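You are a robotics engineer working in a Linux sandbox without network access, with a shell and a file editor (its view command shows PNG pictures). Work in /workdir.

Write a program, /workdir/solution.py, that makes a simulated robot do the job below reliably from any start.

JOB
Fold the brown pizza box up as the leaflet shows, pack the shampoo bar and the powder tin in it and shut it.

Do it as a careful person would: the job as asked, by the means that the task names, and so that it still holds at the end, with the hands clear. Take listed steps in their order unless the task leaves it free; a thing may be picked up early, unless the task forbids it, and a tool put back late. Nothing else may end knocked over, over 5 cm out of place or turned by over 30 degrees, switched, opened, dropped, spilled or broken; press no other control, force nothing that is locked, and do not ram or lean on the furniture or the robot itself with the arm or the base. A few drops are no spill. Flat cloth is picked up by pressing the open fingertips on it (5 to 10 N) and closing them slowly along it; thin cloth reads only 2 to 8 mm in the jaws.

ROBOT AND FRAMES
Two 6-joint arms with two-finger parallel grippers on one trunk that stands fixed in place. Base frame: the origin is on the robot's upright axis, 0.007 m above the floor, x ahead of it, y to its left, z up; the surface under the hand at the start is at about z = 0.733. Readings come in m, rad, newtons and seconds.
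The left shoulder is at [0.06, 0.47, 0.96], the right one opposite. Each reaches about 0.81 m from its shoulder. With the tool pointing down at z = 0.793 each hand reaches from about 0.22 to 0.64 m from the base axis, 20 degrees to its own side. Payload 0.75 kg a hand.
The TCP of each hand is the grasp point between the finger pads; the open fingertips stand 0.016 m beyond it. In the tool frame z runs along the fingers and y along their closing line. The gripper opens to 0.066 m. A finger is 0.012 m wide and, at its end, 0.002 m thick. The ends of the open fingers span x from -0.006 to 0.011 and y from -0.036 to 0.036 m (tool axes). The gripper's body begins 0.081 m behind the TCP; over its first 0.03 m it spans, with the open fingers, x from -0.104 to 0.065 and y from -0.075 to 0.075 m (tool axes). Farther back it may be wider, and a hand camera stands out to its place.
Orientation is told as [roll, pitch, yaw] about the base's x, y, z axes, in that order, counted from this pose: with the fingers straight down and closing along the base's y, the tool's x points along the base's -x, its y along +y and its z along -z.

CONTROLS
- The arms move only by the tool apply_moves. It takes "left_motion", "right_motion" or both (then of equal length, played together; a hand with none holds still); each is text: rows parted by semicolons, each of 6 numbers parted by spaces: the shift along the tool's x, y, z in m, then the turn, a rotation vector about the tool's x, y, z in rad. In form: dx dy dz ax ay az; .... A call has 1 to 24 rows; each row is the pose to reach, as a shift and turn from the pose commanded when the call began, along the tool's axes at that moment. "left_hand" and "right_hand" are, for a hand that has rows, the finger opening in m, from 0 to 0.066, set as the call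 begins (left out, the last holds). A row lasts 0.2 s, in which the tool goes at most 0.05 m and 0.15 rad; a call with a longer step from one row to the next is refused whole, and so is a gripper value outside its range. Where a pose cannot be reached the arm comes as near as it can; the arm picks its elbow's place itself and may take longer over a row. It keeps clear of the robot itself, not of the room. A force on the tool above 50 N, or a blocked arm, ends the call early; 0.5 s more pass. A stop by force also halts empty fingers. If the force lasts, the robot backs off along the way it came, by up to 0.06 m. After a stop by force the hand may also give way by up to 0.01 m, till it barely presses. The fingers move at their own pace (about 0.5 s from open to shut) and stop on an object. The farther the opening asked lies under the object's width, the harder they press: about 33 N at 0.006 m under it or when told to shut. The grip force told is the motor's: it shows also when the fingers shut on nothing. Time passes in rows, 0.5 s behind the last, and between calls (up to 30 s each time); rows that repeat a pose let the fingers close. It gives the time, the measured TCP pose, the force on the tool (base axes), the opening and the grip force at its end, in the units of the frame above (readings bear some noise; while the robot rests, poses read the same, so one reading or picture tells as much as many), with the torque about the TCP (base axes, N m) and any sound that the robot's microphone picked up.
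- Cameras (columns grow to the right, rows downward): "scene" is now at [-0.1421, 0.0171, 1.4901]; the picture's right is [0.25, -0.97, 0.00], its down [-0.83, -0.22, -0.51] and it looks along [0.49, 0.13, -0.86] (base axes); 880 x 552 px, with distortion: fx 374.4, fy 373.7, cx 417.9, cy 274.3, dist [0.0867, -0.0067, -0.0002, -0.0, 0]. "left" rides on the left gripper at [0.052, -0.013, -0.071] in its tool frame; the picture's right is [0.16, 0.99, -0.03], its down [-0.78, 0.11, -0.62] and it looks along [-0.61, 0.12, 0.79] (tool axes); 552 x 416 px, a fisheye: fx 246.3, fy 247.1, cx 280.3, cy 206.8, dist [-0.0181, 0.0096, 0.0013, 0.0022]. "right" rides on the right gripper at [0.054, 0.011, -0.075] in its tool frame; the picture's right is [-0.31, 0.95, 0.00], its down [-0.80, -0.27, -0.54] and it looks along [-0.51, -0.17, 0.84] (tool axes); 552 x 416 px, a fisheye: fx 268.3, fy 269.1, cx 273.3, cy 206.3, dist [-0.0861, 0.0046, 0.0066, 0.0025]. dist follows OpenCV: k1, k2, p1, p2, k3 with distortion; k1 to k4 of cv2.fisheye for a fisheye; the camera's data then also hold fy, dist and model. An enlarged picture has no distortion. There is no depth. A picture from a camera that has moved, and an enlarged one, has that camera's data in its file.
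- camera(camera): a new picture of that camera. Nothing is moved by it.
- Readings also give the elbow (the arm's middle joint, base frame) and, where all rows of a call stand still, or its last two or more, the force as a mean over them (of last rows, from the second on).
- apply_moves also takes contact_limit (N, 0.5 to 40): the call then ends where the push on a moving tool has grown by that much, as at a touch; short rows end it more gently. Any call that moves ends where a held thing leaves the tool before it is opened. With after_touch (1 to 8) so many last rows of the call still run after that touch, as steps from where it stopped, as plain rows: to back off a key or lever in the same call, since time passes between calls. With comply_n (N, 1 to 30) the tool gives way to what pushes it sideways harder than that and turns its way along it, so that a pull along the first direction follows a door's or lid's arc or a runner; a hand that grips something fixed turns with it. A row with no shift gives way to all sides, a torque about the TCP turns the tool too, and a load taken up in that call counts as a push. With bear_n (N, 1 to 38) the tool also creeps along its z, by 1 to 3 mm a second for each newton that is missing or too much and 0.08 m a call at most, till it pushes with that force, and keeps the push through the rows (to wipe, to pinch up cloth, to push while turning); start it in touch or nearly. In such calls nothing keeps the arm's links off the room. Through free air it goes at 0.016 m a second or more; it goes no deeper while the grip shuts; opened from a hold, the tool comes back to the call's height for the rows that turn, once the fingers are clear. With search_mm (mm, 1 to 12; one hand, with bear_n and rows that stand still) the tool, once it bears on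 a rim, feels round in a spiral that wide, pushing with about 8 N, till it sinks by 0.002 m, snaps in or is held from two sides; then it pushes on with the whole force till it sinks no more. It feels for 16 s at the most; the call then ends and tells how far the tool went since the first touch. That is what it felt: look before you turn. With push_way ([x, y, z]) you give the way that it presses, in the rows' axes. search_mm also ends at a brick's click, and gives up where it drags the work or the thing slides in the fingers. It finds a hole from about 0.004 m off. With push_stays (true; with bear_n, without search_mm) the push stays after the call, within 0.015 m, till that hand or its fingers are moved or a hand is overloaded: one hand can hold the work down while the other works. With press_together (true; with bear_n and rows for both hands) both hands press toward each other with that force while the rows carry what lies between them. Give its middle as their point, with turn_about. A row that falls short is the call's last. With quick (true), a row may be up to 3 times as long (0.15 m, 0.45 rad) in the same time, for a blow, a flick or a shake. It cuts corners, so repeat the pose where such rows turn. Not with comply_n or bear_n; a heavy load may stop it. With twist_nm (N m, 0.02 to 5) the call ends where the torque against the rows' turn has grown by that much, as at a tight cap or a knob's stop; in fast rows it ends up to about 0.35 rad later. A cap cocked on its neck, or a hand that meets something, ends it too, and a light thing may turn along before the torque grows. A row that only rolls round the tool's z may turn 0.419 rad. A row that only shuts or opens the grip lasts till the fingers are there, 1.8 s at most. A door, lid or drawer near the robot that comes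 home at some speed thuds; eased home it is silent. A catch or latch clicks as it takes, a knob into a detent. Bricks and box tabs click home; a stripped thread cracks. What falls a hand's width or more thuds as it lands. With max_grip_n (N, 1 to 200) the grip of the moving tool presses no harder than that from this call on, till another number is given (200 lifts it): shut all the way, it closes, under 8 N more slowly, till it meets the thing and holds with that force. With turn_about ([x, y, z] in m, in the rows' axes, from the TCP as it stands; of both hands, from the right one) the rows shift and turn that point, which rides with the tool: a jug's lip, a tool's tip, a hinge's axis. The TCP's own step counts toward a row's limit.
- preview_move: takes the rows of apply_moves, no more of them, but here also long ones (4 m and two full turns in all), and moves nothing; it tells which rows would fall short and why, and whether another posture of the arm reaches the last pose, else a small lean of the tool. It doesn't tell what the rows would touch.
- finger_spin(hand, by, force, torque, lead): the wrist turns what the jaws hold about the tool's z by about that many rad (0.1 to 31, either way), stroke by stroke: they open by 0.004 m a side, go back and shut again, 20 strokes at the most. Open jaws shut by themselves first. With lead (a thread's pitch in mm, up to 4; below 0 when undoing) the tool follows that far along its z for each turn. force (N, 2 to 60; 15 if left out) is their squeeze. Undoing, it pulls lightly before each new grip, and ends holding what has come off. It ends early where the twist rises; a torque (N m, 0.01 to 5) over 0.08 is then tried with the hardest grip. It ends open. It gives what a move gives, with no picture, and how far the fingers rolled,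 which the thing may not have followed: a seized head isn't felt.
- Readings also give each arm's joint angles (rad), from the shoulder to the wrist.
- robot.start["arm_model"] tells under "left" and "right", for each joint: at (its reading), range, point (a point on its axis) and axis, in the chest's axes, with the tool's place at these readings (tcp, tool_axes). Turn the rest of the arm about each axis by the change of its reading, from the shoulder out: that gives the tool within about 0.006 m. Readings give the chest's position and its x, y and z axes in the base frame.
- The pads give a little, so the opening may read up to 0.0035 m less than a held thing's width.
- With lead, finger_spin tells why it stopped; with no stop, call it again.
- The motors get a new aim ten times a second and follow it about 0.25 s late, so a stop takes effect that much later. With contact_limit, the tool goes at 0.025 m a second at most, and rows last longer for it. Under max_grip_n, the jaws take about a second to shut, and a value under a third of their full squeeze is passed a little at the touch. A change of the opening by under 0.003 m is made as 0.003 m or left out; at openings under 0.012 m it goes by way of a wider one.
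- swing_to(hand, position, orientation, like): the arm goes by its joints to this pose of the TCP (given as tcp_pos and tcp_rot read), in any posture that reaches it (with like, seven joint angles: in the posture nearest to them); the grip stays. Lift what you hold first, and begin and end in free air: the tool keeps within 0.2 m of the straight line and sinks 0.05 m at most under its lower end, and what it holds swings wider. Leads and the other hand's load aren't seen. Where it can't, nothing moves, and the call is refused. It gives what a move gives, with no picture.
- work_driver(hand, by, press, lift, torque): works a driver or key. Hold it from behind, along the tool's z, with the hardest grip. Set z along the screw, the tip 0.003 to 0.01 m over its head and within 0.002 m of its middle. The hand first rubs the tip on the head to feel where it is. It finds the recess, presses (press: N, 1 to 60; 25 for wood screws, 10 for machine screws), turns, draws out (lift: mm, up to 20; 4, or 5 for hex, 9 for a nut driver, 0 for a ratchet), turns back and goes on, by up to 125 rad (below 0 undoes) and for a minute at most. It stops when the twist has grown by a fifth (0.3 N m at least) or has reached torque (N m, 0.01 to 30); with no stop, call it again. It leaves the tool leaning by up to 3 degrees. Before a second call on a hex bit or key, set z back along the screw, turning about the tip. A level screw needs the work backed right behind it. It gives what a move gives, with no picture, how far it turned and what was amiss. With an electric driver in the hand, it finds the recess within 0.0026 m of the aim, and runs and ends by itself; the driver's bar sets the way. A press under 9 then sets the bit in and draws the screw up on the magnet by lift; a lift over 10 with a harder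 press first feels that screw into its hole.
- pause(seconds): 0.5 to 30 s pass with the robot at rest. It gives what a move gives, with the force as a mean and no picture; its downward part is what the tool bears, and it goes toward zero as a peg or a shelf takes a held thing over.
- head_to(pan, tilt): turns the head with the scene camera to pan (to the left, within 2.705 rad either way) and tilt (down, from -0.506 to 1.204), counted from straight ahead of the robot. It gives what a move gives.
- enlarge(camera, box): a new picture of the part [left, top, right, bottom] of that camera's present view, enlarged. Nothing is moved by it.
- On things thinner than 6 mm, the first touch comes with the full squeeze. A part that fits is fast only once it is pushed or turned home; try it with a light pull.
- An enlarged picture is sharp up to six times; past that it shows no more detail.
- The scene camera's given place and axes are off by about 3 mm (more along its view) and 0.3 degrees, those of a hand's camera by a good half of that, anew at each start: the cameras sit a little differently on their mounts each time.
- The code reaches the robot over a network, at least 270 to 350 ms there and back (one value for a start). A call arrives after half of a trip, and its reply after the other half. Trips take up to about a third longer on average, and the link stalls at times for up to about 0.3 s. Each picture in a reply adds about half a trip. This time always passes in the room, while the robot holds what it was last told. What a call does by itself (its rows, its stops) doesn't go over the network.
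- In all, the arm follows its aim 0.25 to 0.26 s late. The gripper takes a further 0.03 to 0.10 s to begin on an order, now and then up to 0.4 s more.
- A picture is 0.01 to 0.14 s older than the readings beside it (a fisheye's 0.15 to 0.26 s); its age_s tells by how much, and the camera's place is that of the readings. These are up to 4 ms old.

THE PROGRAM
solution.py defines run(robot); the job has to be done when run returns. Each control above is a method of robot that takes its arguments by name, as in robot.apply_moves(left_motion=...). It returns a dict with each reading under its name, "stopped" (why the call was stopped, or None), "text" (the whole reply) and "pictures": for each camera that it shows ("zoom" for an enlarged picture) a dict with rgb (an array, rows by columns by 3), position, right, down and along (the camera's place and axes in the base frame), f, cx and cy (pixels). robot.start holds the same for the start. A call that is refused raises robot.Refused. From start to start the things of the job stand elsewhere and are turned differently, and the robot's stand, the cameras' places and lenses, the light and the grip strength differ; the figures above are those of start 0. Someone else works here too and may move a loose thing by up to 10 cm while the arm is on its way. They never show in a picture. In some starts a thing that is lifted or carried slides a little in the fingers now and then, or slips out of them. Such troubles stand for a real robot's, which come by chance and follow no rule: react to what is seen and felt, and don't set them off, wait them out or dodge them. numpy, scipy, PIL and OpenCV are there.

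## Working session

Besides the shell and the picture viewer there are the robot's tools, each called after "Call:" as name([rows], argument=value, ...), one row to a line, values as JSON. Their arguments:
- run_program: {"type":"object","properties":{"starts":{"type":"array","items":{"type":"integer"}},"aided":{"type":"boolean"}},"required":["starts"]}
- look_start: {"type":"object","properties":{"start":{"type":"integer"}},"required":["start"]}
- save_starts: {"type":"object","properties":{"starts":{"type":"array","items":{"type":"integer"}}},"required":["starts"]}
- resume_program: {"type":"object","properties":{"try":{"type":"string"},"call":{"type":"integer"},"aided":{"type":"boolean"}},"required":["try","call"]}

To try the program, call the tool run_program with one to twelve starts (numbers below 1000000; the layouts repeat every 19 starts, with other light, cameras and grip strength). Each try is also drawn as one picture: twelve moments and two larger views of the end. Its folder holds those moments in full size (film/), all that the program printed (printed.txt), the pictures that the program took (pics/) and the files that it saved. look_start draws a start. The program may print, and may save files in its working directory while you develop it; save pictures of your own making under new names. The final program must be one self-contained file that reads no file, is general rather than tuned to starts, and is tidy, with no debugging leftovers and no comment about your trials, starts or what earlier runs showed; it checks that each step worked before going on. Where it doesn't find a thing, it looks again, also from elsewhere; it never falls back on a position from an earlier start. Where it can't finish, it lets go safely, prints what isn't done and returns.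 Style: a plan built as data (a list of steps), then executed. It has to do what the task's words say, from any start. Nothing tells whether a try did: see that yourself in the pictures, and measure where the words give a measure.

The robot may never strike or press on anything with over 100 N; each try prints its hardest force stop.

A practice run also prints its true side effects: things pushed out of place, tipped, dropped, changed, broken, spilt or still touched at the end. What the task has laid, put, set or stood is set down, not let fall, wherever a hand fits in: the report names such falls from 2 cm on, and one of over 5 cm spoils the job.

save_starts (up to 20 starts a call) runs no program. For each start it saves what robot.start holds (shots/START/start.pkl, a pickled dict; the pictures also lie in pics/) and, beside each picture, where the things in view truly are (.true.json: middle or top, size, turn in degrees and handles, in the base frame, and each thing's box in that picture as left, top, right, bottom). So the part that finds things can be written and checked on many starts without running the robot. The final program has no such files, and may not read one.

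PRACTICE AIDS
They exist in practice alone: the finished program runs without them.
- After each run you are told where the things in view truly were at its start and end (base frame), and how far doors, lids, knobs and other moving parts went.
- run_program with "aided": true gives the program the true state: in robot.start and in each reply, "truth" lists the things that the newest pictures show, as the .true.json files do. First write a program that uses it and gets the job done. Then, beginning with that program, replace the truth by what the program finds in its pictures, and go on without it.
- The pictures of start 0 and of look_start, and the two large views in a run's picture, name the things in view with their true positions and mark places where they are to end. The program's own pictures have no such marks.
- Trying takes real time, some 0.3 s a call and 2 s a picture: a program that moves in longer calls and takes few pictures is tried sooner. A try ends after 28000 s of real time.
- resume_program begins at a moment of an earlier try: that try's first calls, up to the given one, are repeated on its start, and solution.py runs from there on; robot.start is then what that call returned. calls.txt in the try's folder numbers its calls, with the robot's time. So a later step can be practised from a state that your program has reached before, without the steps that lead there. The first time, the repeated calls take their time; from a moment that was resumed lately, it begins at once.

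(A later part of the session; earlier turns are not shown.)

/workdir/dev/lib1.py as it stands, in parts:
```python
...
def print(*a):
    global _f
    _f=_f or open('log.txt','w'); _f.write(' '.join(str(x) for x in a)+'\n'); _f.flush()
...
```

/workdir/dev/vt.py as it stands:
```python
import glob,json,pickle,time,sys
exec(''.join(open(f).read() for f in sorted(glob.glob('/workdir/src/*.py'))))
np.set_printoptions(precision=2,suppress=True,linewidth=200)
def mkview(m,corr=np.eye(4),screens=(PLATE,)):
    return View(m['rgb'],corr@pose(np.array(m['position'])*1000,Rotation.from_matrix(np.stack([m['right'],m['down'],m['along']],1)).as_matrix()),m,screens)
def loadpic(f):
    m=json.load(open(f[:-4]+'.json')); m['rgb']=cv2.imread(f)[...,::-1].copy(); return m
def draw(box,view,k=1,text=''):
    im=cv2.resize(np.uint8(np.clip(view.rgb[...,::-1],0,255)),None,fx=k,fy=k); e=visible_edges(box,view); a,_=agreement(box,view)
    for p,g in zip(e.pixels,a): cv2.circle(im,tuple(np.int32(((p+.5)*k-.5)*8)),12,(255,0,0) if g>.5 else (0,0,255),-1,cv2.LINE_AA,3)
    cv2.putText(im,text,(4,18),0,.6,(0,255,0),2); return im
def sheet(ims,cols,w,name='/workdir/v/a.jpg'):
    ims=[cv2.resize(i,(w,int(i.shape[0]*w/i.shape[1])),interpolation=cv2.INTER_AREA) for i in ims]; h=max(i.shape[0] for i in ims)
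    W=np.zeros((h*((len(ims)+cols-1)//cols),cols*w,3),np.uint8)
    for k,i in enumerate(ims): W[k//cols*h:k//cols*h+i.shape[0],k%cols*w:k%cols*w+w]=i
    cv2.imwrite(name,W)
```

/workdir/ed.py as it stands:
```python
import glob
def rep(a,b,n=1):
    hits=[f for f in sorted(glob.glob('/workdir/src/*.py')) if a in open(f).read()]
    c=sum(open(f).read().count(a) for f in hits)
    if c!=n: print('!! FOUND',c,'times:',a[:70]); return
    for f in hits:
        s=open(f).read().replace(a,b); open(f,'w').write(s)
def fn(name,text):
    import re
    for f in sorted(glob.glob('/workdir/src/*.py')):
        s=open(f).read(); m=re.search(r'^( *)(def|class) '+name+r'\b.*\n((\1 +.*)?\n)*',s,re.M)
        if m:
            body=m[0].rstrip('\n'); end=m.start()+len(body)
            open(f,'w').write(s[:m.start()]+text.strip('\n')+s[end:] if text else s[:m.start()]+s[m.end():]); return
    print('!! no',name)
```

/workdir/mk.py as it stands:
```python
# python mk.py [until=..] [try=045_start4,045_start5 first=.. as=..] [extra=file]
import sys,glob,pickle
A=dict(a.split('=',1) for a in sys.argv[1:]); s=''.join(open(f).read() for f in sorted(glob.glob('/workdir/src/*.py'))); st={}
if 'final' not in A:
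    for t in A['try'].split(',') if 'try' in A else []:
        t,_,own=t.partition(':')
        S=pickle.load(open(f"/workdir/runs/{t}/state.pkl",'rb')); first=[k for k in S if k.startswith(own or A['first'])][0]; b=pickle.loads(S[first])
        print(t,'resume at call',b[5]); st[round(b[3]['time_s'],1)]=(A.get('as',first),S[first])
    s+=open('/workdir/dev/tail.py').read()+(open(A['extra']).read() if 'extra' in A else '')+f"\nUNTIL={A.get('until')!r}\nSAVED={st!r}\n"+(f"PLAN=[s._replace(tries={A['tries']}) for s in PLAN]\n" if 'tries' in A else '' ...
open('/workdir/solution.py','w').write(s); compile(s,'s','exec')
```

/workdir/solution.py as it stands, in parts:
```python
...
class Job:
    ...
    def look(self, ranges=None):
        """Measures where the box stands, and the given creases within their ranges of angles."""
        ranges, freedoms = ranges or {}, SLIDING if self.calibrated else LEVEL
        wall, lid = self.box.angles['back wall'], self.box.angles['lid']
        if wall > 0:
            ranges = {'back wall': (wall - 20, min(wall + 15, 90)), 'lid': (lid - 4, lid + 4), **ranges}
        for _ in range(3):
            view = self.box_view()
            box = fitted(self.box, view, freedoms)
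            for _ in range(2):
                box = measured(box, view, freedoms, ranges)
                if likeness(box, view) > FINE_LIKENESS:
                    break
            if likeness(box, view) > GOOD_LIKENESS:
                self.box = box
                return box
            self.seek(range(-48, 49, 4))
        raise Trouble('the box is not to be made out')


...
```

```bash
cd /workdir && cat lg.sh; sh lg.sh 092_start77 "pack the tin" 70 200 | head -90
```

```text
# lg.sh run from-pattern [n] : log lines without free-air moves
sed -n "/^S.*$2/,\$p" runs/$1/log.txt | grep -v "/hop:4\|/park:\|/travel:" | head -${3:-40} | sed 's/ like /~/; s/ cpu[0-9.]*$//; s/^\(m[0-9]*\) [a-z_]*:/\1 :/' | sed "s, r\[[^]]*\],,g" | cut -c1-${4:-135}
S677 t1313 pack the tin | [ 354. -197.  747.] 174.0 top=86 fs=89 ns=89 ffe=90 nfe=90 fbe=82 nbe=82 fw=89 roll=90 bw=25 lid=6 fwi=90 nwi=92 flap=59
L678 pic132 err[ 1.8  2.  -0.2] ~0.91
m686 :10/hop:5 r [34.6 153.6 70 ] e[-1.3 -1.1 0 ] w66.0 F[-8 -10 0]
m688 :16 r [35.8 157.6 10.2] e[0.1 1.9 1.2] w66.0 F[1 2 2]
m689 :17 r [35.3 157.6 9.5] e[-0.4 1.8 0.5] w55.1 F[-3 -5 4]
m690 :22 r [18.9 112.1 70.4] e[51.9 107.1 0.4] w31.0 F[0 0 -1] STOP stopped in row 7 (right hand): the held thing left the tool; the commanded pose is now the
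m691 :22/renew_push:4 l [-132.1 689.5 274.1] e[-1.3 2.6 -0.7] w65.7 F[-2 1 -3]
m692 :22 r [-32.9 8.3 73 ] e[0.1 3.3 3 ] w0.0 F[4 6 -2]
m693 :19/ease_off:2 r [-33.6 6.8 75.6] e[-0.6 1.8 2.6] w0.0 F[0 0 -4]
m694 :19/open_wide:1 r [-33.4 6.6 75.6] e[-0.4 1.6 2.6] w66.0 F[1 2 -3]
m695 :19/draw_back:1 r [-34 4.9 150.5] e[-1 -0.1 2.5] w66.0 F[0 -1 -4]
m696 :19/rise:1 r [-33.4 4.5 203.2] e[-0.4 -0.5 3.2] w66.0 F[-1 0 -4]
m697 :19/unwind:8 r [-31.6 -195.8 248.5] e[-9.2 111.5 -26.3] w66.0 F[4 2 1]
m698 :19/unwind:8 r [-25.2 -306.7 269.8] e[-2.8 0.5 -5 ] w66.0 F[-5 2 -3]
m699 :19/settle:4 r [-25.3 -306.3 269.5] e[-2.9 1 -5.3] w66.0 F[-4 0 -3]
m700 :19/settle:4 l [-130.8 685.5 272.8] e[0 -1.3 -2 ] w65.7 F[-5 1 -4]
L701 pic139 err[ 1.8  1.9 -0.2] ~0.90
L706 pic144 err[ 1.8  2.  -0.2] ~0.91
m713 :10/hop:5 r [27.1 164.3 65 ] e[1.9 -5.4 -5 ] w66.0 F[-4 -5 0]
m715 :19/ease_off:2 r [23.7 169 68.3] e[-1.5 -0.7 -4.7] w66.0 F[0 1 -2]
m716 :19/open_wide:1 r [23.7 169 68.3] e[-1.5 -0.7 -4.7] w66.0 F[1 1 -2]
m717 :19/draw_back:1 r [24.2 171.5 146.6] e[-1 1.7 -1.4] w66.0 F[0 -1 -3]
m718 :19/rise:1 r [24.2 172.5 200.7] e[-1 2.8 0.7] w66.0 F[-10 -12 -3]
m719 :19/unwind:8 r [-24.5 -306.9 273.9] e[-2 0.3 -0.9] w66.0 F[3 0 -2]
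m720 :19/settle:4 r [-24.1 -306.1 269.6] e[-1.5 1.1 -5.2] w66.0 F[-5 -1 -3]
m721 :19/settle:4 l [-130.7 688.2 273.8] e[-0.1 1.3 -1 ] w65.7 F[-4 0 -4]
L722 pic151 err[ 1.8  2.  -0.2] ~0.91
L727 pic156 err[ 1.8  2.  -0.2] ~0.91
m735 :10/hop:5 r [55.7 162.6 68 ] e[0.9 -2.3 -2 ] w66.0 F[-9 -11 0]
m737 :16 r [55.6 166.5 8.7] e[-0.1 0.5 -0.3] w66.0 F[0 1 2]
m738 :17 r [55.8 166.1 8.2] e[0.1 0.1 -0.8] w54.8 F[-1 0 3]
m739 :22 r [-29.9 5.1 72.3] e[3.1 0.1 2.3] w54.8 F[4 4 -3]
L740 pic163 err[ 1.7  1.8 -0.2] ~0.84
m741 :29/set_down:1 r [-29.9 5 72.7] e[3.1 -0 2.7] w54.8 F[5 6 -4]
m742 :29/set_down:2 r [-30.3 3.4 11 ] e[2.7 -1.6 2 ] w54.8 F[0 2 2]
m743 :29/set_down:3 r [-30.6 2.8 8.9] e[2.4 -2.2 -0.1] w54.8 F[2 2 2]
m744 :29/set_down:4 r [-31 2.3 8.7] e[2 -2.7 -0.3] w63.7 F[-1 -1 -2]
m745 :29/set_down:5 r [-31.5 2.6 80.7] e[1.5 -2.4 0.7] w63.7 F[-2 1 -4]
m746 :1/clear_view:4 r [-31.7 1 229.8] e[1.3 -4 -0.2] w63.7 F[-1 0 -4]
m747 :1/clear_view:5 r [-30 -196.2 259.9] e[-7.5 110.8 -14.9] w63.7 F[4 2 2]
m748 :1/clear_view:5 r [-23.4 -308.9 269.9] e[-0.8 -2 -4.9] w63.7 F[-4 2 -2]
L749 pic164 err[ 1.9  2.  -0.2] ~0.90
S753 t1452 crease the lid | [ 354. -197.  747.] 174.0 top=86 fs=89 ns=89 ffe=90 nfe=90 fbe=82 nbe=82 fw=89 roll=90 bw=25 lid=6 fwi=90 nwi=92 flap=59
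L754 pic169 err[ 1.8  2.  -0.2] ~0.90
m755 :9/brace:3 l [-2.4 69.3 68.9] e[-2.4 3.3 -7.1] w65.7 F[-3 6 3]
m756 :9/brace:3 l [-2.1 68.7 68.5] e[-2.1 2.7 -7.5] w65.7 F[-7 9 2]
L757 pic170 err[ 1.8  2.  -0.2] ~0.91
m758 :9/brace:3 l [-1.1 64.9 54.1] e[-1.1 -1.1 3.1] w65.7 F[-6 8 6]
m759 :9/brace:3 l [-1.8 65.1 50.7] e[-1.8 -0.9 -0.3] w65.7 F[4 -7 17] box[354 -193 747 173]
m760 :11/behind_lid:4 r [-38.5 -321.7 246.6] e[1.5 -1.7 -3.4] w63.7 F[2 0 3]
m761 :11/behind_lid:8 r [2.4 -209.4 58.8] e[2.4 0.9 2.4] w59.7 F[2 -2 -4]
m762 :11/behind_lid:9 r [1.4 -207.3 56.6] e[1.4 2.9 0.2] w59.7 F[-3 2 4]
L763 pic171 err[2.1 2.6 0.5] ~0.90
m764 :13 r [-0.6 -0.1 95.7] e[-0.6 -5.9 -1.2] w59.7 F[-4 -4 2] bw=90 lid=59
m765 :14 r [-0.5 -132.7 132.7] e[-0.5 -1.5 -1.2] w59.7 F[-3 1 2] bw=49 lid=29
L766 pic172 err[2.1 0.9 0.5] lid 31/29~0.85
S766 t1490 shut the lid | [ 354. -192.  748.] 173.0 top=89 fs=89 ns=89 ffe=90 nfe=90 fbe=82 nbe=82 fw=89 roll=90 bw=49 lid=29 fwi=90 nwi=92 flap=59
m768 :20/settle:4 r [-0.2 -147.5 60.7] e[-0.2 -1.3 -0.9] w59.7 F[-5 0 2]
L769 pic173 err[2.  1.1 0.4] ~0.83
m770 :22 r [0.9 -60.2 56.5] e[0.9 -3.6 2.8] w59.7 F[-2 -4 -2] fbe=90 nbe=90 bw=90 lid=56
m771 :23 l [-1.2 61.8 50.3] e[-1.1 -0 -0.7] w65.7 F[-1 3 -3]
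m772 :24 l [8.5 85.2 56 ] e[8.5 5.2 -2 ] w65.7 F[7 -8 -5] box[354 -191 747 173]
m773 :26 l [7.6 123 128.7] e[7.6 3 3.7] w65.7 F[5 -4 -4]
L774 pic174 err[2.5 5.7 0.2] lid 60/56 flap 60/59~0.89
m775 :35 l [-1.4 76.5 122.4] e[-1.4 3.7 -1.8] w65.7 F[-6 7 2]
m776 :36 l [-3.3 53.9 88.3] e[-3.3 -1.5 -1.9] w65.7 F[-6 11 3] flap=103
m777 :37 l [1.1 63.4 54.4] e[1.1 2 -2.2] w65.7 F[0 3 3] r [0 -54.1 47.5] e[0 -2.2 1.8] w60.1 F[-5 -6 4] bw=89 lid=83 flap=94
m778 :39 l [4.8 93.6 66.3] e[4.8 3.6 -1.7] w65.7 F[6 -8 -5] box[353 -189 747 173]
m779 :40 r [-2.4 -54.7 46.1] e[-2.4 -2.8 0.4] w60.1 F[-2 1 4] bw=87 lid=87 flap=91
m780 :41 l [6 128.7 84.9] e[6 3.7 -0.1] w65.7 F[6 -7 -4]
```

```bash
cd /workdir && cat dev/tail.py; ls runs/092_start77 runs/092_start77/film
```

```text
# ---- development tail
import pickle,time,sys,traceback
np.set_printoptions(precision=1,suppress=True,linewidth=200)
_f=open('log.txt','w')
def log(*a): print(*a,file=_f,flush=True)
TR={}; VIEWS={}; NP=[0]; NC=[0]; STATES={}; JOB=[None]; FRESH=set()
NAMES={'far side':'left side','near side':'right side','far front ear':'left front ear','near front ear':'right front ear','far back ear':'left back ear','near back ear':'right back ear','front wall':'front wall','roll':'inner wall','back wall':'back wall','lid':'lid','far wing':'left lid wing','near wing':'right lid wing','flap':'lid flap'}
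SHORT=dict(zip(NAMES,'fs ns ffe nfe fbe nbe fw roll bw lid fwi nwi flap'.split()))
def note(r):
    if r.get('truth'): FRESH.clear()
    for t in r.get('truth') or []:
        n=t['name'].replace('brown pizza ','').replace('box ',''); TR[n]=t; FRESH.add(n)
def tang(k):
    g=lambda n:TR.get(n,{}).get('now',0) or 0
    return (g('wall top')+g('inner wall'))/2 if k=='roll' else g(NAMES[k])
def tbox():
    if 'box' not in TR: return ''
    return f"{np.array(TR['box']['centre'])*1000} {TR['box'].get('yaw')}"
def angs(): return f"top={TR.get('wall top',{}).get('now',0):.0f} "+' '.join(f"{SHORT[k]}={tang(k):.0f}" for k in NAMES if abs(tang(k))>=1)
LAST={}
_call=Link.call
def call(s,c,**k):
    r=_call(s,c,**k); NP[0]+=len(r.get('pictures') or {}); NC[0]+=1; note(r)
    if c=='apply_moves' and JOB[0] and JOB[0].box is not None:
        job=JOB[0]; f=sys._getframe(1); st=[]
        while f and f.f_code.co_name!='perform':
            if f.f_code.co_name not in('send','play','move'): st.append(f'{f.f_code.co_name}:{f.f_lineno-f.f_code.co_firstlineno}')
            f=f.f_back
        out=f" m{NC[0]} {'/'.join(st[::-1][:2])}"
        for a in job.arms:
            if a.name+'_motion' in k:
                out+=f" {a.name[0]} {carry(inverse(job.box.place),a.tip[:3,3])} e{job.box.place[:3,:3].T@(a.tip[:3,3]-a.aim[:3,3])} r{job.box.place[:3,:3].T@turn_of(a.tip[:3,:3]@a.aim[:3,:3].T)} w{a.opening:.1f} F{np.round(a.told('contact_force')).astype(int)}"
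        ch={n:tang(n) for n in NAMES if abs(tang(n)-LAST.get(n,0))>1.5}; LAST.update(ch)
        out+=' '+' '.join(f'{SHORT[n]}={v:.0f}' for n,v in ch.items())
        if 'roll' in ch or 'lock_front' in out: out+=f" top={TR.get('wall top',{}).get('now',0):.0f}"+''.join('*'+SHORT[n] for n in list(NAMES)[:4]+['front wall','roll'] if NAMES[n] not in FRESH)
        if 'box' in TR:
            c=np.r_[np.array(TR['box']['centre'])*1000,TR['box'].get('yaw') or 0]
            if abs(c-LAST.get('box',0)).max()>1.5: LAST['box']=c; out+=f' box{c}'
        if r.get('heard'): out+=f" HEARD {r['heard']}"
        if r.get('stopped'): out+=' STOP '+r['stopped'][:90]
        for x in re.findall(r'hand out of reach.*?: (.*)',r['text']): out+=' SHORT '+x
        log(' '.join(out.split()).replace('[ ','[').replace('. ',' ').replace('.]',']'))
    return r
Link.call=call
_view=Job.view
def view(s,p,fix):
    v=_view(s,p,fix); VIEWS[NP[0]]=(fix,v.screens,s.box and (s.box.place,s.box.angles)); return v
Job.view=view
_look=Job.look
def look(s,ranges=None,*a,**k):
    t=time.process_time(); b=_look(s,ranges,*a,**k); VIEWS[NP[0]]+=((b.place,b.angles),ranges,{n:tang(n) for n in NAMES},dict(TR.get('box',{})))
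    e=np.r_[carry(b.place,(0,2,0))[:2]-np.array(TR['box']['centre'][:2])*1000,(heading(b.place[:,0])-(TR['box'].get('yaw') or 0))%360-180] if 'box' in TR else b.place[:3,3]
    log(f'L{NC[0]} pic{NP[0]} err{e}',' '.join(f'{SHORT[n]} {b.angles[n]:.0f}/{tang(n):.0f}' for n in ranges or {}),f'like {LIKE[0]:.2f} cpu{time.process_time()-t:.1f}'); return b
Job.look=look
LIKE=[0]; _like=likeness
def likeness(b,v): LIKE[0]=_like(b,v); return LIKE[0]
def freeze(job):
    d={k:v for k,v in job.__dict__.items() if k not in('link','arms','left','right','head_poses','overview','box')}
    d['stand']=d['stand'] and tuple(d['stand'])
    d=pickle.dumps(({k:({n:tuple(g) for n,g in v.items()} if k in('goods','packed') else v) for k,v in d.items()},job.box and (job.box.place,job.box.angles),[{k:v for k,v in a.__dict__.items() if k!='link'} for a in job.arms],
       {k:v for k,v in job.link.reply.items() if k not in('pictures','truth','text')},job.link.clicks,NC[0],TR)); return d
def thaw(robot,blob):
    d,box,arms,reply,clicks,NC[0],tr=pickle.loads(blob); TR.update(tr)
    for k,v in reply.items(): robot.start.setdefault(k,v)
    job=Job(robot); job.__dict__.update({k:({n:Thing(*g) for n,g in v.items()} if k in('goods','packed') else v) for k,v in d.items()}); job.box=Box(*box); job.link.clicks=clicks
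    for a,s in zip(job.arms,arms): a.__dict__.update(s)
    job.survey()
    if job.clutter is None or job.clutter.shape[1]==2: job.clutter=np.empty((0,3)) if job.clutter is None else np.insert(job.clutter,2,job.level(0),axis=1)
    return job
_perform,_run,_Job=perform,run,Job
class Halt(Exception): pass
SKIP=[None]
def perform(job,step,begun):
    if SKIP[0] and step.name!=SKIP[0]: return True
    SKIP[0]=None
    STATES.setdefault(step.name,freeze(job)); pickle.dump(STATES,open('state.pkl','wb'))
    log(f"S{NC[0]} t{job.link.reply['time_s']:.0f} {step.name} | {tbox()} {angs()}")
    if UNTIL and step.name.startswith(UNTIL): raise Halt
    if 'before' in globals(): before(job,step)
    return _perform(job,step,begun)
def run(robot):
    t=robot.start['time_s']; SKIP[0],STATE=SAVED[min(SAVED,key=lambda k:abs(k-t))] if t>1 else (None,None)
    note(robot.start); job=JOB[0]=thaw(robot,STATE) if STATE else _Job(robot)
    globals()['Job']=lambda robot:job
    try:
        with contextlib.suppress(Halt): _run(robot)
        if 'extra' in globals(): extra(job)
    except Exception: print(traceback.format_exc()[-900:])
    log(f"S{NC[0]} t{job.link.reply['time_s']:.0f} end | {tbox()} {angs()} cpu {time.process_time():.0f}")
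    pickle.dump(VIEWS,open('views.pkl','wb'))
runs/092_start77:
calls.txt
film
film.png
log.txt
pics
printed.txt
solution.py
state.pkl
views.pkl

runs/092_start77/film:
00_0s.png
01_44s.png
02_97s.png
03_154s.png
04_246s.png
05_382s.png
06_526s.png
07_689s.png
08_850s.png
09_1050s.png
10_1292s.png
11_1567s.png
```

```bash
cd /workdir && cat dev/pic.py; ls runs/092_start77/pics | grep png | sed -n '133,166p' | tr '\n' ' '; cat runs/092_start77/printed.txt | head -20
```

```text
# python dev/pic.py run cols width n... : raw pictures by the log's numbers
exec(open('/workdir/dev/vt.py').read())
run=sys.argv[1]; A=pickle.load(open(f'/workdir/runs/{run}/views.pkl','rb')); F=sorted(glob.glob(f'/workdir/runs/{run}/pics/*.png'),key=lambda g:int(g.split('/')[-1].split('_')[0]))
sheet([cv2.imread(F[int(n)-1-max(A)]) for n in sys.argv[4:]],int(sys.argv[2]),int(sys.argv[3]))
736_zoom.png 737_zoom.png 738_zoom.png 739_zoom.png 740_zoom.png 741_zoom.png 742_zoom.png 743_zoom.png 747_right.png 762_zoom.png 763_zoom.png 764_zoom.png 765_zoom.png 766_zoom.png 767_zoom.png 768_zoom.png 769_zoom.png 770_zoom.png 771_zoom.png 772_zoom.png 775_right.png 783_zoom.png 784_zoom.png 785_zoom.png 786_zoom.png 787_zoom.png 788_zoom.png 789_zoom.png 790_zoom.png 791_zoom.png 792_zoom.png 793_zoom.png 797_right.png 801_zoom.png Trying to pack the tin: the tin has slipped out of the fingers.
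Trying to pack the tin: the tin is no longer where it was.
The box is folded, packed and shut.
```

```bash
cd /workdir && python - <<'E'
import cv2,numpy as np
fs=['742_zoom','747_right','770_zoom','771_zoom','772_zoom','775_right','792_zoom','793_zoom','797_right']
im=[cv2.resize(cv2.imread(f'runs/092_start77/pics/{f}.png'),(440,300)) for f in fs]
for i,f in zip(im,fs): cv2.putText(i,f,(5,15),0,0.5,(0,0,255),1)
cv2.imwrite('v/a.jpg',np.vstack([np.hstack(im[k:k+3]) for k in (0,3,6)]))
E
```

```text
(no output)
```

View /workdir/v/a.jpg

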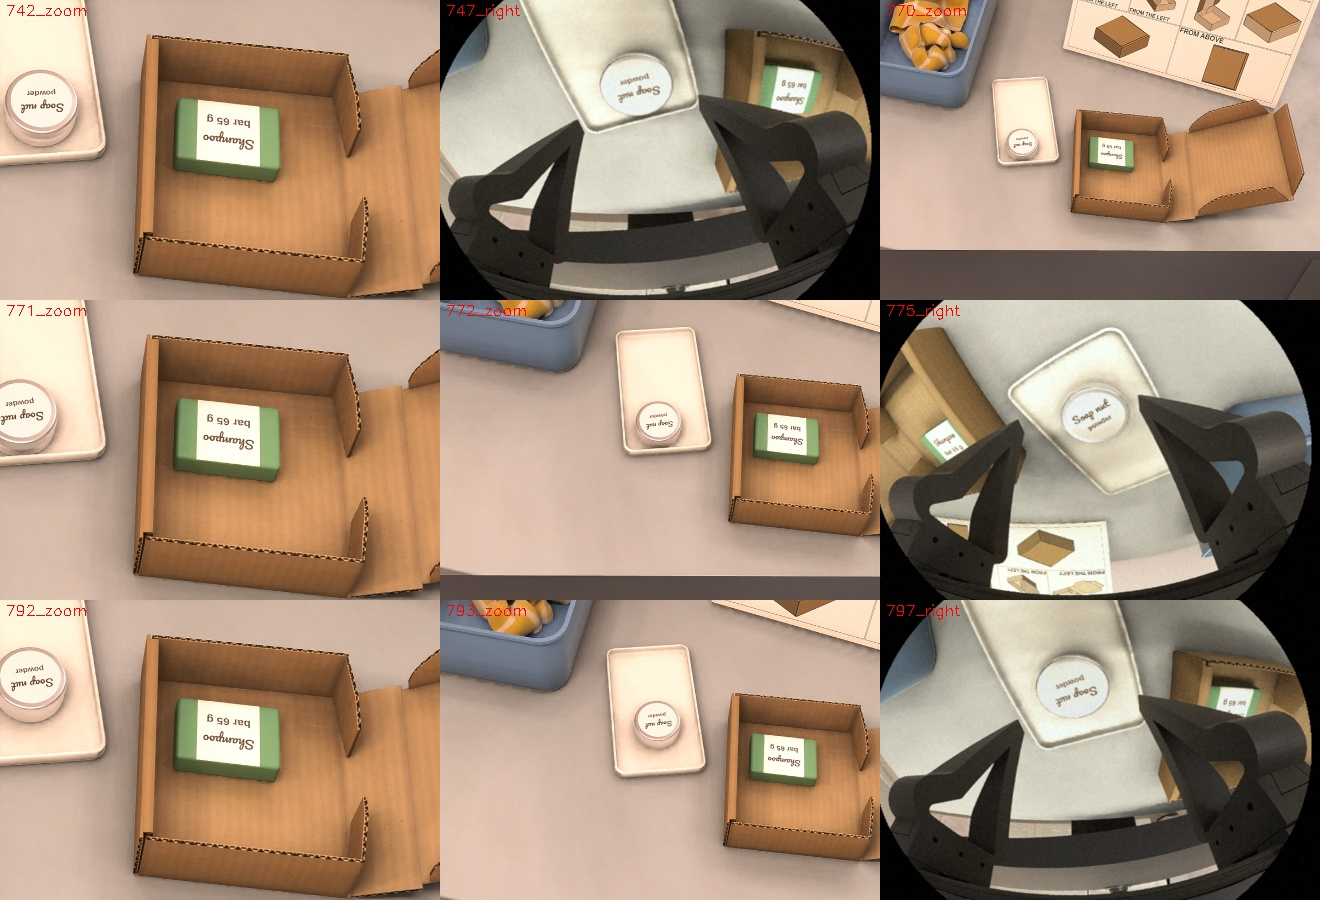

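```bash
cd /workdir && python - <<'E'
import sys; sys.path.insert(0,'/workdir')
from ed import *
rep("""            ranges = {'back wall': (wall - 20, min(wall + 15, 90)), 'lid': (lid - 4, lid + 4), **ranges}
""","""            ranges = {'back wall': (wall - 20, min(wall + 15, 90)), 'lid': (lid - 4, lid + 4),
                      **ranges}
""")
E
python mk.py final=1; wc solution.py; awk 'length>100' solution.py | wc -l; awk 'length>102' solution.py
python - <<'E'
import re,ast
s=open('/workdir/solution.py').read()
t=ast.parse(s)
names=set()
for n in ast.walk(t):
    if isinstance(n,(ast.FunctionDef,ast.ClassDef)): names.add(n.name)
    if isinstance(n,ast.Name) and isinstance(n.ctx,ast.Store): names.add(n.id)
    if isinstance(n,ast.Attribute) and isinstance(n.ctx,ast.Store): names.add(n.attr)
    if isinstance(n,ast.alias): names.add(n.asname or n.name)
print([n for n in names if len(re.findall(r'\b'+n+r'\b',s))<2])
# unused locals / args
for f in ast.walk(t):
    if isinstance(f,ast.FunctionDef):
        st={n.id for n in ast.walk(f) if isinstance(n,ast.Name) and isinstance(n.ctx,ast.Store)}|{a.arg for a in f.args.args+f.args.kwonlyargs}
        ld={n.id for n in ast.walk(f) if isinstance(n,ast.Name) and isinstance(n.ctx,ast.Load)}
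        u=st-ld-{'_','self'}
        if u: print(f.name,u)
E
grep -n "truth\|open(\|pickle\|print(" solution.py
```

```text
 1988 10743 90814 solution.py
10
[]
subdivided {'rows'}
1967:            print(f'Trying to {step.name}: the check did not pass.')
1969:            print(f'Trying to {step.name}: {trouble}.')
1986:            print('Not done:', '; '.join(names[index:]) + '.')
1988:    print('The box is folded, packed and shut.')
```

Call:
run_program(starts=[100,101,102,103,104,105,106,107,108,109,110,111])

```text
start 100: the program ran to its end; ended at 1437 s after 699 calls; force stops 0; side effects: none; picture: runs/093_start100/film.png
truly, at the start (base frame, m): brown pizza box middle [0.338, -0.111, 0.741], turned -166.0 degrees; shampoo bar middle [0.477, 0.174, 0.753], turned -84.0 degrees; brown pizza box inside top [0.338, -0.113, 0.742], turned -166.0 degrees; powder tin middle [0.567, 0.211, 0.753], turned -62.0 degrees; brown pizza box right side middle [0.235, -0.137, 0.741], turned to -0.0 degrees (shut 90.0, open 0.0); brown pizza box inner wall middle [0.3, 0.039, 0.741], turned to 0.0 degrees (shut 90.0, open 0.0); brown pizza box right front ear middle [0.211, -0.038, 0.741], turned to -0.0 degrees (shut 90.0, open 0.0); brown pizza box front wall middle [0.313, -0.014, 0.741], turned to -0.0 degrees (shut 90.0, open 0.0); brown pizza box wall top middle [0.307, 0.013, 0.741], turned to -0.0 degrees (shut 90.0, open 0.0); brown pizza box right back ear middle [0.26, -0.234, 0.741], turned to 0.0 degrees (shut 90.0, open 0.0); brown pizza box back wall middle [0.362, -0.209, 0.741], turned to -0.0 degrees (shut 90.0, open 0.0); brown pizza box left front ear middle [0.415, 0.014, 0.741], turned to -0.0 degrees (shut 90.0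, open 0.0); brown pizza box left side middle [0.44, -0.086, 0.741], turned to -0.0 degrees (shut 90.0, open 0.0); goods tray middle [0.511, 0.192, 0.746], turned -87.0 degrees; brown pizza box left back ear middle [0.465, -0.183, 0.741], turned to 0.0 degrees (shut 90.0, open 0.0); brown pizza box right lid wing middle [0.294, -0.328, 0.741], turned to 0.0 degrees (shut 90.0, open 0.0)
truly, at the end (base frame, m): brown pizza box middle [0.368, -0.04, 0.741], turned -176.0 degrees; shampoo bar middle [0.343, -0.028, 0.752], turned -86.0 degrees; brown pizza box inside top [0.368, -0.042, 0.742], turned -176.0 degrees; powder tin middle [0.407, -0.07, 0.752], turned -44.0 degrees; laundry tub middle [0.595, 0.452, 0.782], turned -87.0 degrees; checked towel middle [0.614, 0.477, 0.769], its own corners [[0.535, 0.453, 0.744], [0.594, 0.38, 0.762], [0.722, 0.561, 0.83], [0.593, 0.425, 0.77]], 17% lying open
truly, parts that move: brown pizza box right side turns from 90 (shut) to 0 (open) degrees: -0 at the start, -0 to 138.2 on the way, 89.6 at the end; brown pizza box inner wall turns from 90 (shut) to 0 (open) degrees: 0 at the start, 0 to 111.3 on the way, 88.4 at the end; brown pizza box right front ear turns from 90 (shut) to 0 (open) degrees: -0 at the start, -10.9 to 148.4 on the way, 89.6 at the end; brown pizza box front wall turns from 90 (shut) to 0 (open) degrees: -0 at the start, -2.5 to 90.8 on the way, 89.4 at the end; brown pizza box wall top turns from 90 (shut) to 0 (open) degrees: -0 at the start, -0 to 98.1 on the way, 90.8 at the end; brown pizza box right back ear turns from 90 (shut) to 0 (open) degrees: 0 at the start, -10.9 to 153.8 on the way, 89.4 at the end; brown pizza box back wall turns from 90 (shut) to 0 (open) degrees: -0 at the start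, -1.7 to 90.5 on the way, 87.6 at the end; brown pizza box left front ear turns from 90 (shut) to 0 (open) degrees: -0 at the start, -27.9 to 150.3 on the way, 89.6 at the end
The box is folded, packed and shut.

start 101: the program ran to its end; ended at 1406 s after 694 calls; force stops 0; side effects: none; picture: runs/093_start101/film.png
truly, at the start (base frame, m): brown pizza box middle [0.471, -0.109, 0.74], turned 178.0 degrees; shampoo bar middle [0.306, 0.166, 0.753], turned 77.0 degrees; brown pizza box inside top [0.471, -0.111, 0.742], turned 178.0 degrees; powder tin middle [0.29, 0.252, 0.753], turned -161.0 degrees; goods tray middle [0.312, 0.216, 0.745], turned 10.0 degrees; brown pizza box right front ear middle [0.37, -0.003, 0.74], turned to -0.0 degrees (shut 90.0, open 0.0); brown pizza box right side middle [0.366, -0.105, 0.74], turned to -0.0 degrees (shut 90.0, open 0.0); brown pizza box right back ear middle [0.362, -0.205, 0.74], turned to 0.0 degrees (shut 90.0, open 0.0); brown pizza box inner wall middle [0.477, 0.046, 0.74], turned to 0.0 degrees (shut 90.0, open 0.0); brown pizza box wall top middle [0.476, 0.019, 0.74], turned to -0.0 degrees (shut 90.0, open 0.0); brown pizza box front wall middle [0.475, -0.009, 0.74], turned to -0.0 degrees (shut 90.0, open 0.0); brown pizza box back wall middle [0.468, -0.21, 0.74], turned to -0.0 degrees (shut 90.0, open 0.0); brown pizza box right lid wing middle [0.369, -0.305, 0.74], turned to 0.0 degrees (shut 90.0, open 0.0); brown pizza box lid middle [0.464, -0.305, 0.74], turned to 0.0 degrees (shut 90.0, open 0.0); brown pizza box left side middle [0.577, -0.113, 0.74], turned to -0.0 degrees (shut 90.0, open 0.0); brown pizza box left front ear middle [0.581, -0.011,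 0.74], turned to -0.0 degrees (shut 90.0, open 0.0)
truly, at the end (base frame, m): brown pizza box middle [0.364, -0.041, 0.74], turned -174.0 degrees; shampoo bar middle [0.39, -0.044, 0.751], turned 96.0 degrees; brown pizza box inside top [0.365, -0.043, 0.742], turned -174.0 degrees; powder tin middle [0.331, -0.04, 0.751], turned -155.0 degrees; laundry tub middle [0.526, 0.444, 0.783], turned -75.0 degrees; checked towel middle [0.545, 0.469, 0.767], its own corners [[0.47, 0.434, 0.744], [0.537, 0.375, 0.759], [0.641, 0.568, 0.809], [0.504, 0.409, 0.788]], 18% lying open; goods tray middle [0.311, 0.216, 0.745], turned 9.0 degrees
truly, parts that move: brown pizza box right front ear turns from 90 (shut) to 0 (open) degrees: -0 at the start, -19.5 to 147.7 on the way, 89.6 at the end; brown pizza box right side turns from 90 (shut) to 0 (open) degrees: -0 at the start, -0 to 142.2 on the way, 89.8 at the end; brown pizza box right back ear turns from 90 (shut) to 0 (open) degrees: 0 at the start, -19.4 to 154.2 on the way, 89.4 at the end; brown pizza box inner wall turns from 90 (shut) to 0 (open) degrees: 0 at the start, 0 to 111.5 on the way, 84.3 at the end; brown pizza box wall top turns from 90 (shut) to 0 (open) degrees: -0 at the start, -0 to 98 on the way, 94.8 at the end; brown pizza box front wall turns from 90 (shut) to 0 (open) degrees: -0 at the start, -2.8 to 90.8 on the way, 89.4 at the end; brown pizza box back wall turns from 90 (shut) to 0 (open) degrees: -0 at the start, -2.3 to 90.5 on the way, 87.5 at the end; brown pizza box right lid wing turns from 90 (shut) to 0 (open) degrees: 0 at the start, 0 to 168.7 on the way, 92.4 at the end
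The box is folded, packed and shut.

start 102: the program ran to its end; ended at 1430 s after 698 calls; force stops 0; side effects: none; picture: runs/093_start102/film.png
truly, at the start (base frame, m): brown pizza box middle [0.335, -0.117, 0.737], turned -166.0 degrees; shampoo bar middle [0.417, 0.14, 0.749], turned 120.0 degrees; brown pizza box inside top [0.335, -0.118, 0.739], turned -166.0 degrees; powder tin middle [0.512, 0.116, 0.749], turned 125.0 degrees; brown pizza box inner wall middle [0.299, 0.034, 0.737], turned to 0.0 degrees (shut 90.0, open 0.0); goods tray middle [0.463, 0.139, 0.742], turned -92.0 degrees; brown pizza box wall top middle [0.305, 0.008, 0.737], turned to -0.0 degrees (shut 90.0, open 0.0); brown pizza box right side middle [0.232, -0.141, 0.737], turned to -0.0 degrees (shut 90.0, open 0.0); brown pizza box back wall middle [0.359, -0.215, 0.737], turned to -0.0 degrees (shut 90.0, open 0.0); brown pizza box left front ear middle [0.414, 0.008, 0.737], turned to -0.0 degrees (shut 90.0, open 0.0); brown pizza box front wall middle [0.311, -0.019, 0.737], turned to -0.0 degrees (shut 90.0, open 0.0); brown pizza box left side middle [0.438, -0.092, 0.737], turned to -0.0 degrees (shut 90.0, open 0.0); brown pizza box right back ear middle [0.256, -0.239, 0.737], turned to 0.0 degrees (shut 90.0, open 0.0); brown pizza box right front ear middle [0.208, -0.042, 0.737], turned to -0.0 degrees (shut 90.0, open 0.0); brown pizza box left back ear middle [0.461, -0.189, 0.737], turned to 0.0 degrees (shut 90.0, open 0.0); brown pizza box lid middle [0.381, -0.307, 0.737], turned to 0.0 degrees (shut 90.0, open 0.0)
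truly, at the end (base frame, m): brown pizza box middle [0.364, -0.039, 0.737], turned 173.0 degrees; shampoo bar middle [0.339, -0.024, 0.748], turned 83.0 degrees; brown pizza box inside top [0.364, -0.04, 0.739], turned 173.0 degrees; powder tin middle [0.397, -0.077, 0.748], turned 135.0 degrees; leaflet middle [0.612, -0.31, 0.868], turned -106.0 degrees; teal t-shirt middle [0.438, -0.838, 0.771], its own corners (two of the hem, then the upper outer ends) [[0.439, -0.921, 0.742], [0.432, -0.85, 0.741], [0.547, -0.807, 0.741], [0.355, -0.883, 0.741]], the middle of its top edge [0.474, -0.765, 0.745], 19% lying open
truly, parts that move: brown pizza box inner wall turns from 90 (shut) to 0 (open) degrees: 0 at the start, 0 to 109.2 on the way, 84.3 at the end; brown pizza box wall top turns from 90 (shut) to 0 (open) degrees: -0 at the start, -0.1 to 96.9 on the way, 94.9 at the end; brown pizza box right side turns from 90 (shut) to 0 (open) degrees: -0 at the start, -0 to 138.2 on the way, 89.8 at the end; brown pizza box back wall turns from 90 (shut) to 0 (open) degrees: -0 at the start, -1.1 to 90.6 on the way, 87.5 at the end; brown pizza box left front ear turns from 90 (shut) to 0 (open) degrees: -0 at the start, -16.2 to 152.4 on the way, 89.6 at the end; brown pizza box front wall turns from 90 (shut) to 0 (open) degrees: -0 at the start, -1.2 to 90.7 on the way, 89.4 at the end; brown pizza box left side turns from 90 (shut) to 0 (open) degrees: -0 at the start, -0 to 142 on the way, 89.8 at the end; brown pizza box right back ear turns from 90 (shut) to 0 (open) degrees: 0 at the start, -7 to 153.9 on the way, 89.4 at the end
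The box is folded, packed and shut.

start 103: the program ran to its end; ended at 1373 s after 698 calls; force stops 0; side effects: none; picture: runs/093_start103/film.png
truly, at the start (base frame, m): brown pizza box middle [0.43, -0.121, 0.743], turned -145.0 degrees; shampoo bar middle [0.397, 0.113, 0.755], turned -121.0 degrees; brown pizza box inside top [0.431, -0.123, 0.744], turned -145.0 degrees; powder tin middle [0.334, 0.134, 0.756], turned -135.0 degrees; brown pizza box right side middle [0.343, -0.181, 0.743], turned to -0.0 degrees (shut 90.0, open 0.0); brown pizza box right back ear middle [0.4, -0.264, 0.743], turned to 0.0 degrees (shut 90.0, open 0.0); brown pizza box back wall middle [0.487, -0.204, 0.743], turned to 0.0 degrees (shut 90.0, open 0.0); brown pizza box right front ear middle [0.285, -0.097, 0.743], turned to 0.0 degrees (shut 90.0, open 0.0); brown pizza box right lid wing middle [0.464, -0.34, 0.743], turned to 0.0 degrees (shut 90.0, open 0.0); brown pizza box front wall middle [0.373, -0.038, 0.743], turned to 0.0 degrees (shut 90.0, open 0.0); brown pizza box wall top middle [0.357, -0.016, 0.743], turned to 0.0 degrees (shut 90.0, open 0.0); brown pizza box lid middle [0.541, -0.283, 0.743], turned to -0.0 degrees (shut 90.0, open 0.0); brown pizza box inner wall middle [0.342, 0.006, 0.743], turned to 0.0 degrees (shut 90.0, open 0.0); brown pizza box left side middle [0.517, -0.062, 0.743], turned to 0.0 degrees (shut 90.0, open 0.0); brown pizza box left back ear middle [0.574, -0.144, 0.743], turned to 0.0 degrees (shut 90.0, open 0.0); goods tray middle [0.376, 0.123, 0.747], turned 89.0 degrees
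truly, at the end (base frame, m): brown pizza box middle [0.375, -0.049, 0.743], turned -173.0 degrees; shampoo bar middle [0.404, -0.055, 0.754], turned -77.0 degrees; brown pizza box inside top [0.375, -0.051, 0.744], turned -173.0 degrees; powder tin middle [0.343, -0.048, 0.754], turned -158.0 degrees; checked towel middle [0.399, 0.451, 0.768], its own corners [[0.342, 0.397, 0.746], [0.433, 0.359, 0.755], [0.458, 0.583, 0.775], [0.364, 0.387, 0.809]], 18% lying open; laundry tub middle [0.396, 0.422, 0.783], turned -58.0 degrees
truly, parts that move: brown pizza box right side turns from 90 (shut) to 0 (open) degrees: -0 at the start, -0 to 139.8 on the way, 89.7 at the end; brown pizza box right back ear turns from 90 (shut) to 0 (open) degrees: 0 at the start, -10.2 to 152.2 on the way, 89.4 at the end; brown pizza box back wall turns from 90 (shut) to 0 (open) degrees: 0 at the start, -1.6 to 90.5 on the way, 87.6 at the end; brown pizza box right front ear turns from 90 (shut) to 0 (open) degrees: 0 at the start, -10.2 to 150.5 on the way, 89.6 at the end; brown pizza box right lid wing turns from 90 (shut) to 0 (open) degrees: 0 at the start, -0.1 to 166.9 on the way, 92.1 at the end; brown pizza box front wall turns from 90 (shut) to 0 (open) degrees: 0 at the start, -2.3 to 90.7 on the way, 89.4 at the end; brown pizza box wall top turns from 90 (shut) to 0 (open) degrees: 0 at the start, -0.1 to 98.8 on the way, 92.1 at the end; brown pizza box lid turns from 90 (shut) to 0 (open) degrees: -0 at the start, -0.1 to 95 on the way, 95 at the end
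The box is folded, packed and shut.

start 104: the program ran to its end; ended at 1479 s after 726 calls; force stops 0; side effects: none; picture: runs/093_start104/film.png
truly, at the start (base frame, m): brown pizza box middle [0.453, -0.006, 0.744], turned -168.0 degrees; shampoo bar middle [0.356, 0.249, 0.757], turned 20.0 degrees; brown pizza box inside top [0.453, -0.007, 0.746], turned -168.0 degrees; powder tin middle [0.446, 0.27, 0.757], turned 40.0 degrees; goods tray middle [0.402, 0.263, 0.749], turned -69.0 degrees; brown pizza box right side middle [0.35, -0.027, 0.744], turned to -0.0 degrees (shut 90.0, open 0.0); brown pizza box right front ear middle [0.329, 0.073, 0.744], turned to -0.0 degrees (shut 90.0, open 0.0); laundry tub middle [0.545, 0.524, 0.782], turned -78.0 degrees; brown pizza box right back ear middle [0.37, -0.125, 0.744], turned to 0.0 degrees (shut 90.0, open 0.0); checked towel middle [0.562, 0.553, 0.771], its own corners [[0.49, 0.516, 0.748], [0.558, 0.457, 0.765], [0.684, 0.642, 0.795], [0.505, 0.499, 0.792]], 19% lying open; brown pizza box front wall middle [0.433, 0.093, 0.744], turned to -0.0 degrees (shut 90.0, open 0.0); brown pizza box inner wall middle [0.422, 0.146, 0.744], turned to 0.0 degrees (shut 90.0, open 0.0); brown pizza box wall top middle [0.427, 0.12, 0.744], turned to -0.0 degrees (shut 90.0, open 0.0); brown pizza box back wall middle [0.473, -0.104, 0.744], turned to -0.0 degrees (shut 90.0, open 0.0); brown pizza box right lid wing middle [0.4, -0.22, 0.744], turned to 0.0 degrees (shut 90.0, open 0.0); brown pizza box left front ear middle [0.536, 0.116, 0.744], turned to -0.0 degrees (shut 90.0, open 0.0)
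truly, at the end (base frame, m): brown pizza box middle [0.37, -0.043, 0.744], turned -175.0 degrees; shampoo bar middle [0.346, -0.032, 0.756], turned 95.0 degrees; brown pizza box inside top [0.37, -0.045, 0.746], turned -175.0 degrees; powder tin middle [0.408, -0.07, 0.756], turned 1.0 degrees; laundry tub middle [0.545, 0.524, 0.782], turned -78.0 degrees; checked towel middle [0.562, 0.553, 0.771], its own corners [[0.49, 0.516, 0.748], [0.558, 0.457, 0.765], [0.684, 0.642, 0.795], [0.505, 0.499, 0.792]], 19% lying open; goods tray middle [0.4, 0.263, 0.749], turned -69.0 degrees
truly, parts that move: brown pizza box right side turns from 90 (shut) to 0 (open) degrees: -0 at the start, -0 to 139.1 on the way, 89.8 at the end; brown pizza box right front ear turns from 90 (shut) to 0 (open) degrees: -0 at the start, -11.2 to 148.5 on the way, 89.6 at the end; brown pizza box right back ear turns from 90 (shut) to 0 (open) degrees: 0 at the start, -11.1 to 153.3 on the way, 89.4 at the end; brown pizza box front wall turns from 90 (shut) to 0 (open) degrees: -0 at the start, -3.1 to 90.8 on the way, 89.4 at the end; brown pizza box inner wall turns from 90 (shut) to 0 (open) degrees: 0 at the start, 0 to 108.2 on the way, 84.5 at the end; brown pizza box wall top turns from 90 (shut) to 0 (open) degrees: -0 at the start, -0 to 95.9 on the way, 94.6 at the end; brown pizza box back wall turns from 90 (shut) to 0 (open) degrees: -0 at the start, -2.2 to 90.5 on the way, 87.5 at the end; brown pizza box right lid wing turns from 90 (shut) to 0 (open) degrees: 0 at the start, 0 to 169.4 on the way, 93.1 at the end
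The box is folded, packed and shut.

start 105: the program ran to its end; ended at 1540 s after 743 calls; force stops 0; side effects: none; picture: runs/093_start105/film.png
truly, at the start (base frame, m): brown pizza box middle [0.449, -0.085, 0.748], turned 144.0 degrees; shampoo bar middle [0.378, 0.162, 0.76], turned -104.0 degrees; brown pizza box inside top [0.448, -0.086, 0.749], turned 144.0 degrees; powder tin middle [0.457, 0.185, 0.76], turned 168.0 degrees; brown pizza box right back ear middle [0.305, -0.103, 0.748], turned to 0.0 degrees (shut 90.0, open 0.0); brown pizza box right side middle [0.364, -0.022, 0.748], turned to -0.0 degrees (shut 90.0, open 0.0); brown pizza box right lid wing middle [0.254, -0.189, 0.748], turned to 0.0 degrees (shut 90.0, open 0.0); brown pizza box back wall middle [0.389, -0.166, 0.748], turned to -0.0 degrees (shut 90.0, open 0.0); brown pizza box lid middle [0.333, -0.243, 0.748], turned to 0.0 degrees (shut 90.0, open 0.0); goods tray middle [0.414, 0.156, 0.753], turned -82.0 degrees; brown pizza box right front ear middle [0.425, 0.06, 0.748], turned to -0.0 degrees (shut 90.0, open 0.0); brown pizza box lid flap middle [0.279, -0.316, 0.748], turned to 0.0 degrees (shut 90.0, open 0.0); brown pizza box front wall middle [0.509, -0.003, 0.748], turned to -0.0 degrees (shut 90.0, open 0.0); brown pizza box left back ear middle [0.475, -0.228, 0.748], turned to 0.0 degrees (shut 90.0, open 0.0); brown pizza box left lid wing middle [0.408, -0.302, 0.748], turned to 0.0 degrees (shut 90.0, open 0.0); brown pizza box left side middle [0.534, -0.147, 0.748], turned to -0.0 degrees (shut 90.0, open 0.0)
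truly, at the end (base frame, m): brown pizza box middle [0.362, -0.029, 0.748], turned -176.0 degrees; shampoo bar middle [0.386, -0.015, 0.759], turned -86.0 degrees; brown pizza box inside top [0.362, -0.03, 0.749], turned -176.0 degrees; powder tin middle [0.326, -0.028, 0.759], turned -128.0 degrees
truly, parts that move: brown pizza box right back ear turns from 90 (shut) to 0 (open) degrees: 0 at the start, -14.3 to 153.2 on the way, 89.4 at the end; brown pizza box right side turns from 90 (shut) to 0 (open) degrees: -0 at the start, -0 to 140.4 on the way, 89.8 at the end; brown pizza box right lid wing turns from 90 (shut) to 0 (open) degrees: 0 at the start, 0 to 168.2 on the way, 92.4 at the end; brown pizza box back wall turns from 90 (shut) to 0 (open) degrees: -0 at the start, -2.5 to 90.5 on the way, 87.5 at the end; brown pizza box lid turns from 90 (shut) to 0 (open) degrees: 0 at the start, -2.7 to 95.1 on the way, 95 at the end; brown pizza box right front ear turns from 90 (shut) to 0 (open) degrees: -0 at the start, -14.3 to 148.4 on the way, 89.6 at the end; brown pizza box lid flap turns from 90 (shut) to 0 (open) degrees: 0 at the start, -18.1 to 137.8 on the way, 84.7 at the end; brown pizza box front wall turns from 90 (shut) to 0 (open) degrees: -0 at the start, -3.3 to 90.7 on the way, 89.4 at the end
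Trying to shut the lid: the check did not pass.
The box is folded, packed and shut.

start 106: the program ran to its end; ended at 1416 s after 690 calls; force stops 0; side effects: none; picture: runs/093_start106/film.png
truly, at the start (base frame, m): brown pizza box middle [0.347, -0.2, 0.75], turned -172.0 degrees; shampoo bar middle [0.338, 0.121, 0.763], turned -148.0 degrees; brown pizza box inside top [0.347, -0.202, 0.752], turned -172.0 degrees; powder tin middle [0.41, 0.182, 0.763], turned 169.0 degrees; goods tray middle [0.375, 0.136, 0.754], turned -56.0 degrees; brown pizza box inner wall middle [0.325, -0.047, 0.75], turned to 0.0 degrees (shut 90.0, open 0.0); brown pizza box wall top middle [0.329, -0.073, 0.75], turned to -0.0 degrees (shut 90.0, open 0.0); brown pizza box front wall middle [0.333, -0.1, 0.75], turned to -0.0 degrees (shut 90.0, open 0.0); brown pizza box left front ear middle [0.437, -0.084, 0.75], turned to -0.0 degrees (shut 90.0, open 0.0); brown pizza box back wall middle [0.361, -0.3, 0.75], turned to -0.0 degrees (shut 90.0, open 0.0); brown pizza box left back ear middle [0.465, -0.285, 0.75], turned to 0.0 degrees (shut 90.0, open 0.0); brown pizza box left side middle [0.452, -0.185, 0.75], turned to -0.0 degrees (shut 90.0, open 0.0); brown pizza box right back ear middle [0.257, -0.314, 0.75], turned to 0.0 degrees (shut 90.0, open 0.0); brown pizza box right front ear middle [0.228, -0.113, 0.75], turned to -0.0 degrees (shut 90.0, open 0.0); brown pizza box lid middle [0.374, -0.394, 0.75], turned to 0.0 degrees (shut 90.0, open 0.0); brown pizza box right side middle [0.242, -0.215, 0.75], turned to -0.0 degrees (shut 90.0, open 0.0)
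truly, at the end (base frame, m): brown pizza box middle [0.356, -0.079, 0.75], turned 177.0 degrees; shampoo bar middle [0.382, -0.072, 0.762], turned -94.0 degrees; brown pizza box inside top [0.355, -0.08, 0.752], turned 177.0 degrees; powder tin middle [0.328, -0.076, 0.763], turned 166.0 degrees; laundry tub middle [0.544, 0.37, 0.795], turned -86.0 degrees; checked towel middle [0.565, 0.395, 0.776], its own corners [[0.47, 0.371, 0.754], [0.548, 0.296, 0.762], [0.689, 0.479, 0.786], [0.507, 0.347, 0.811]], 20% lying open; brown pizza box back wall middle [0.351, -0.156, 0.775], turned to 87.5 degrees (shut 90.0, open 0.0); brown pizza box right back ear middle [0.297, -0.149, 0.774], turned to 89.4 degrees (shut 90.0, open 0.0); brown pizza box left back ear middle [0.406, -0.155, 0.774], turned to 89.4 degrees (shut 90.0, open 0.0)
truly, parts that move: brown pizza box inner wall turns from 90 (shut) to 0 (open) degrees: 0 at the start, 0 to 109.8 on the way, 84.8 at the end; brown pizza box wall top turns from 90 (shut) to 0 (open) degrees: -0 at the start, -0.1 to 98 on the way, 94.4 at the end; brown pizza box front wall turns from 90 (shut) to 0 (open) degrees: -0 at the start, -3.1 to 90.9 on the way, 89.4 at the end; brown pizza box left front ear turns from 90 (shut) to 0 (open) degrees: -0 at the start, -19.1 to 152.5 on the way, 89.6 at the end; brown pizza box back wall turns from 90 (shut) to 0 (open) degrees: -0 at the start, -1.4 to 90.5 on the way, 87.5 at the end; brown pizza box left back ear turns from 90 (shut) to 0 (open) degrees: 0 at the start, -19.1 to 154.8 on the way, 89.4 at the end; brown pizza box left side turns from 90 (shut) to 0 (open) degrees: -0 at the start, -0 to 143.2 on the way, 89.8 at the end; brown pizza box right back ear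 turns from 90 (shut) to 0 (open) degrees: 0 at the start, -12.9 to 153.7 on the way, 89.4 at the end
The box is folded, packed and shut.

start 107: the program ran to its end; ended at 1519 s after 757 calls; force stops 0; side effects: none; picture: runs/093_start107/film.png
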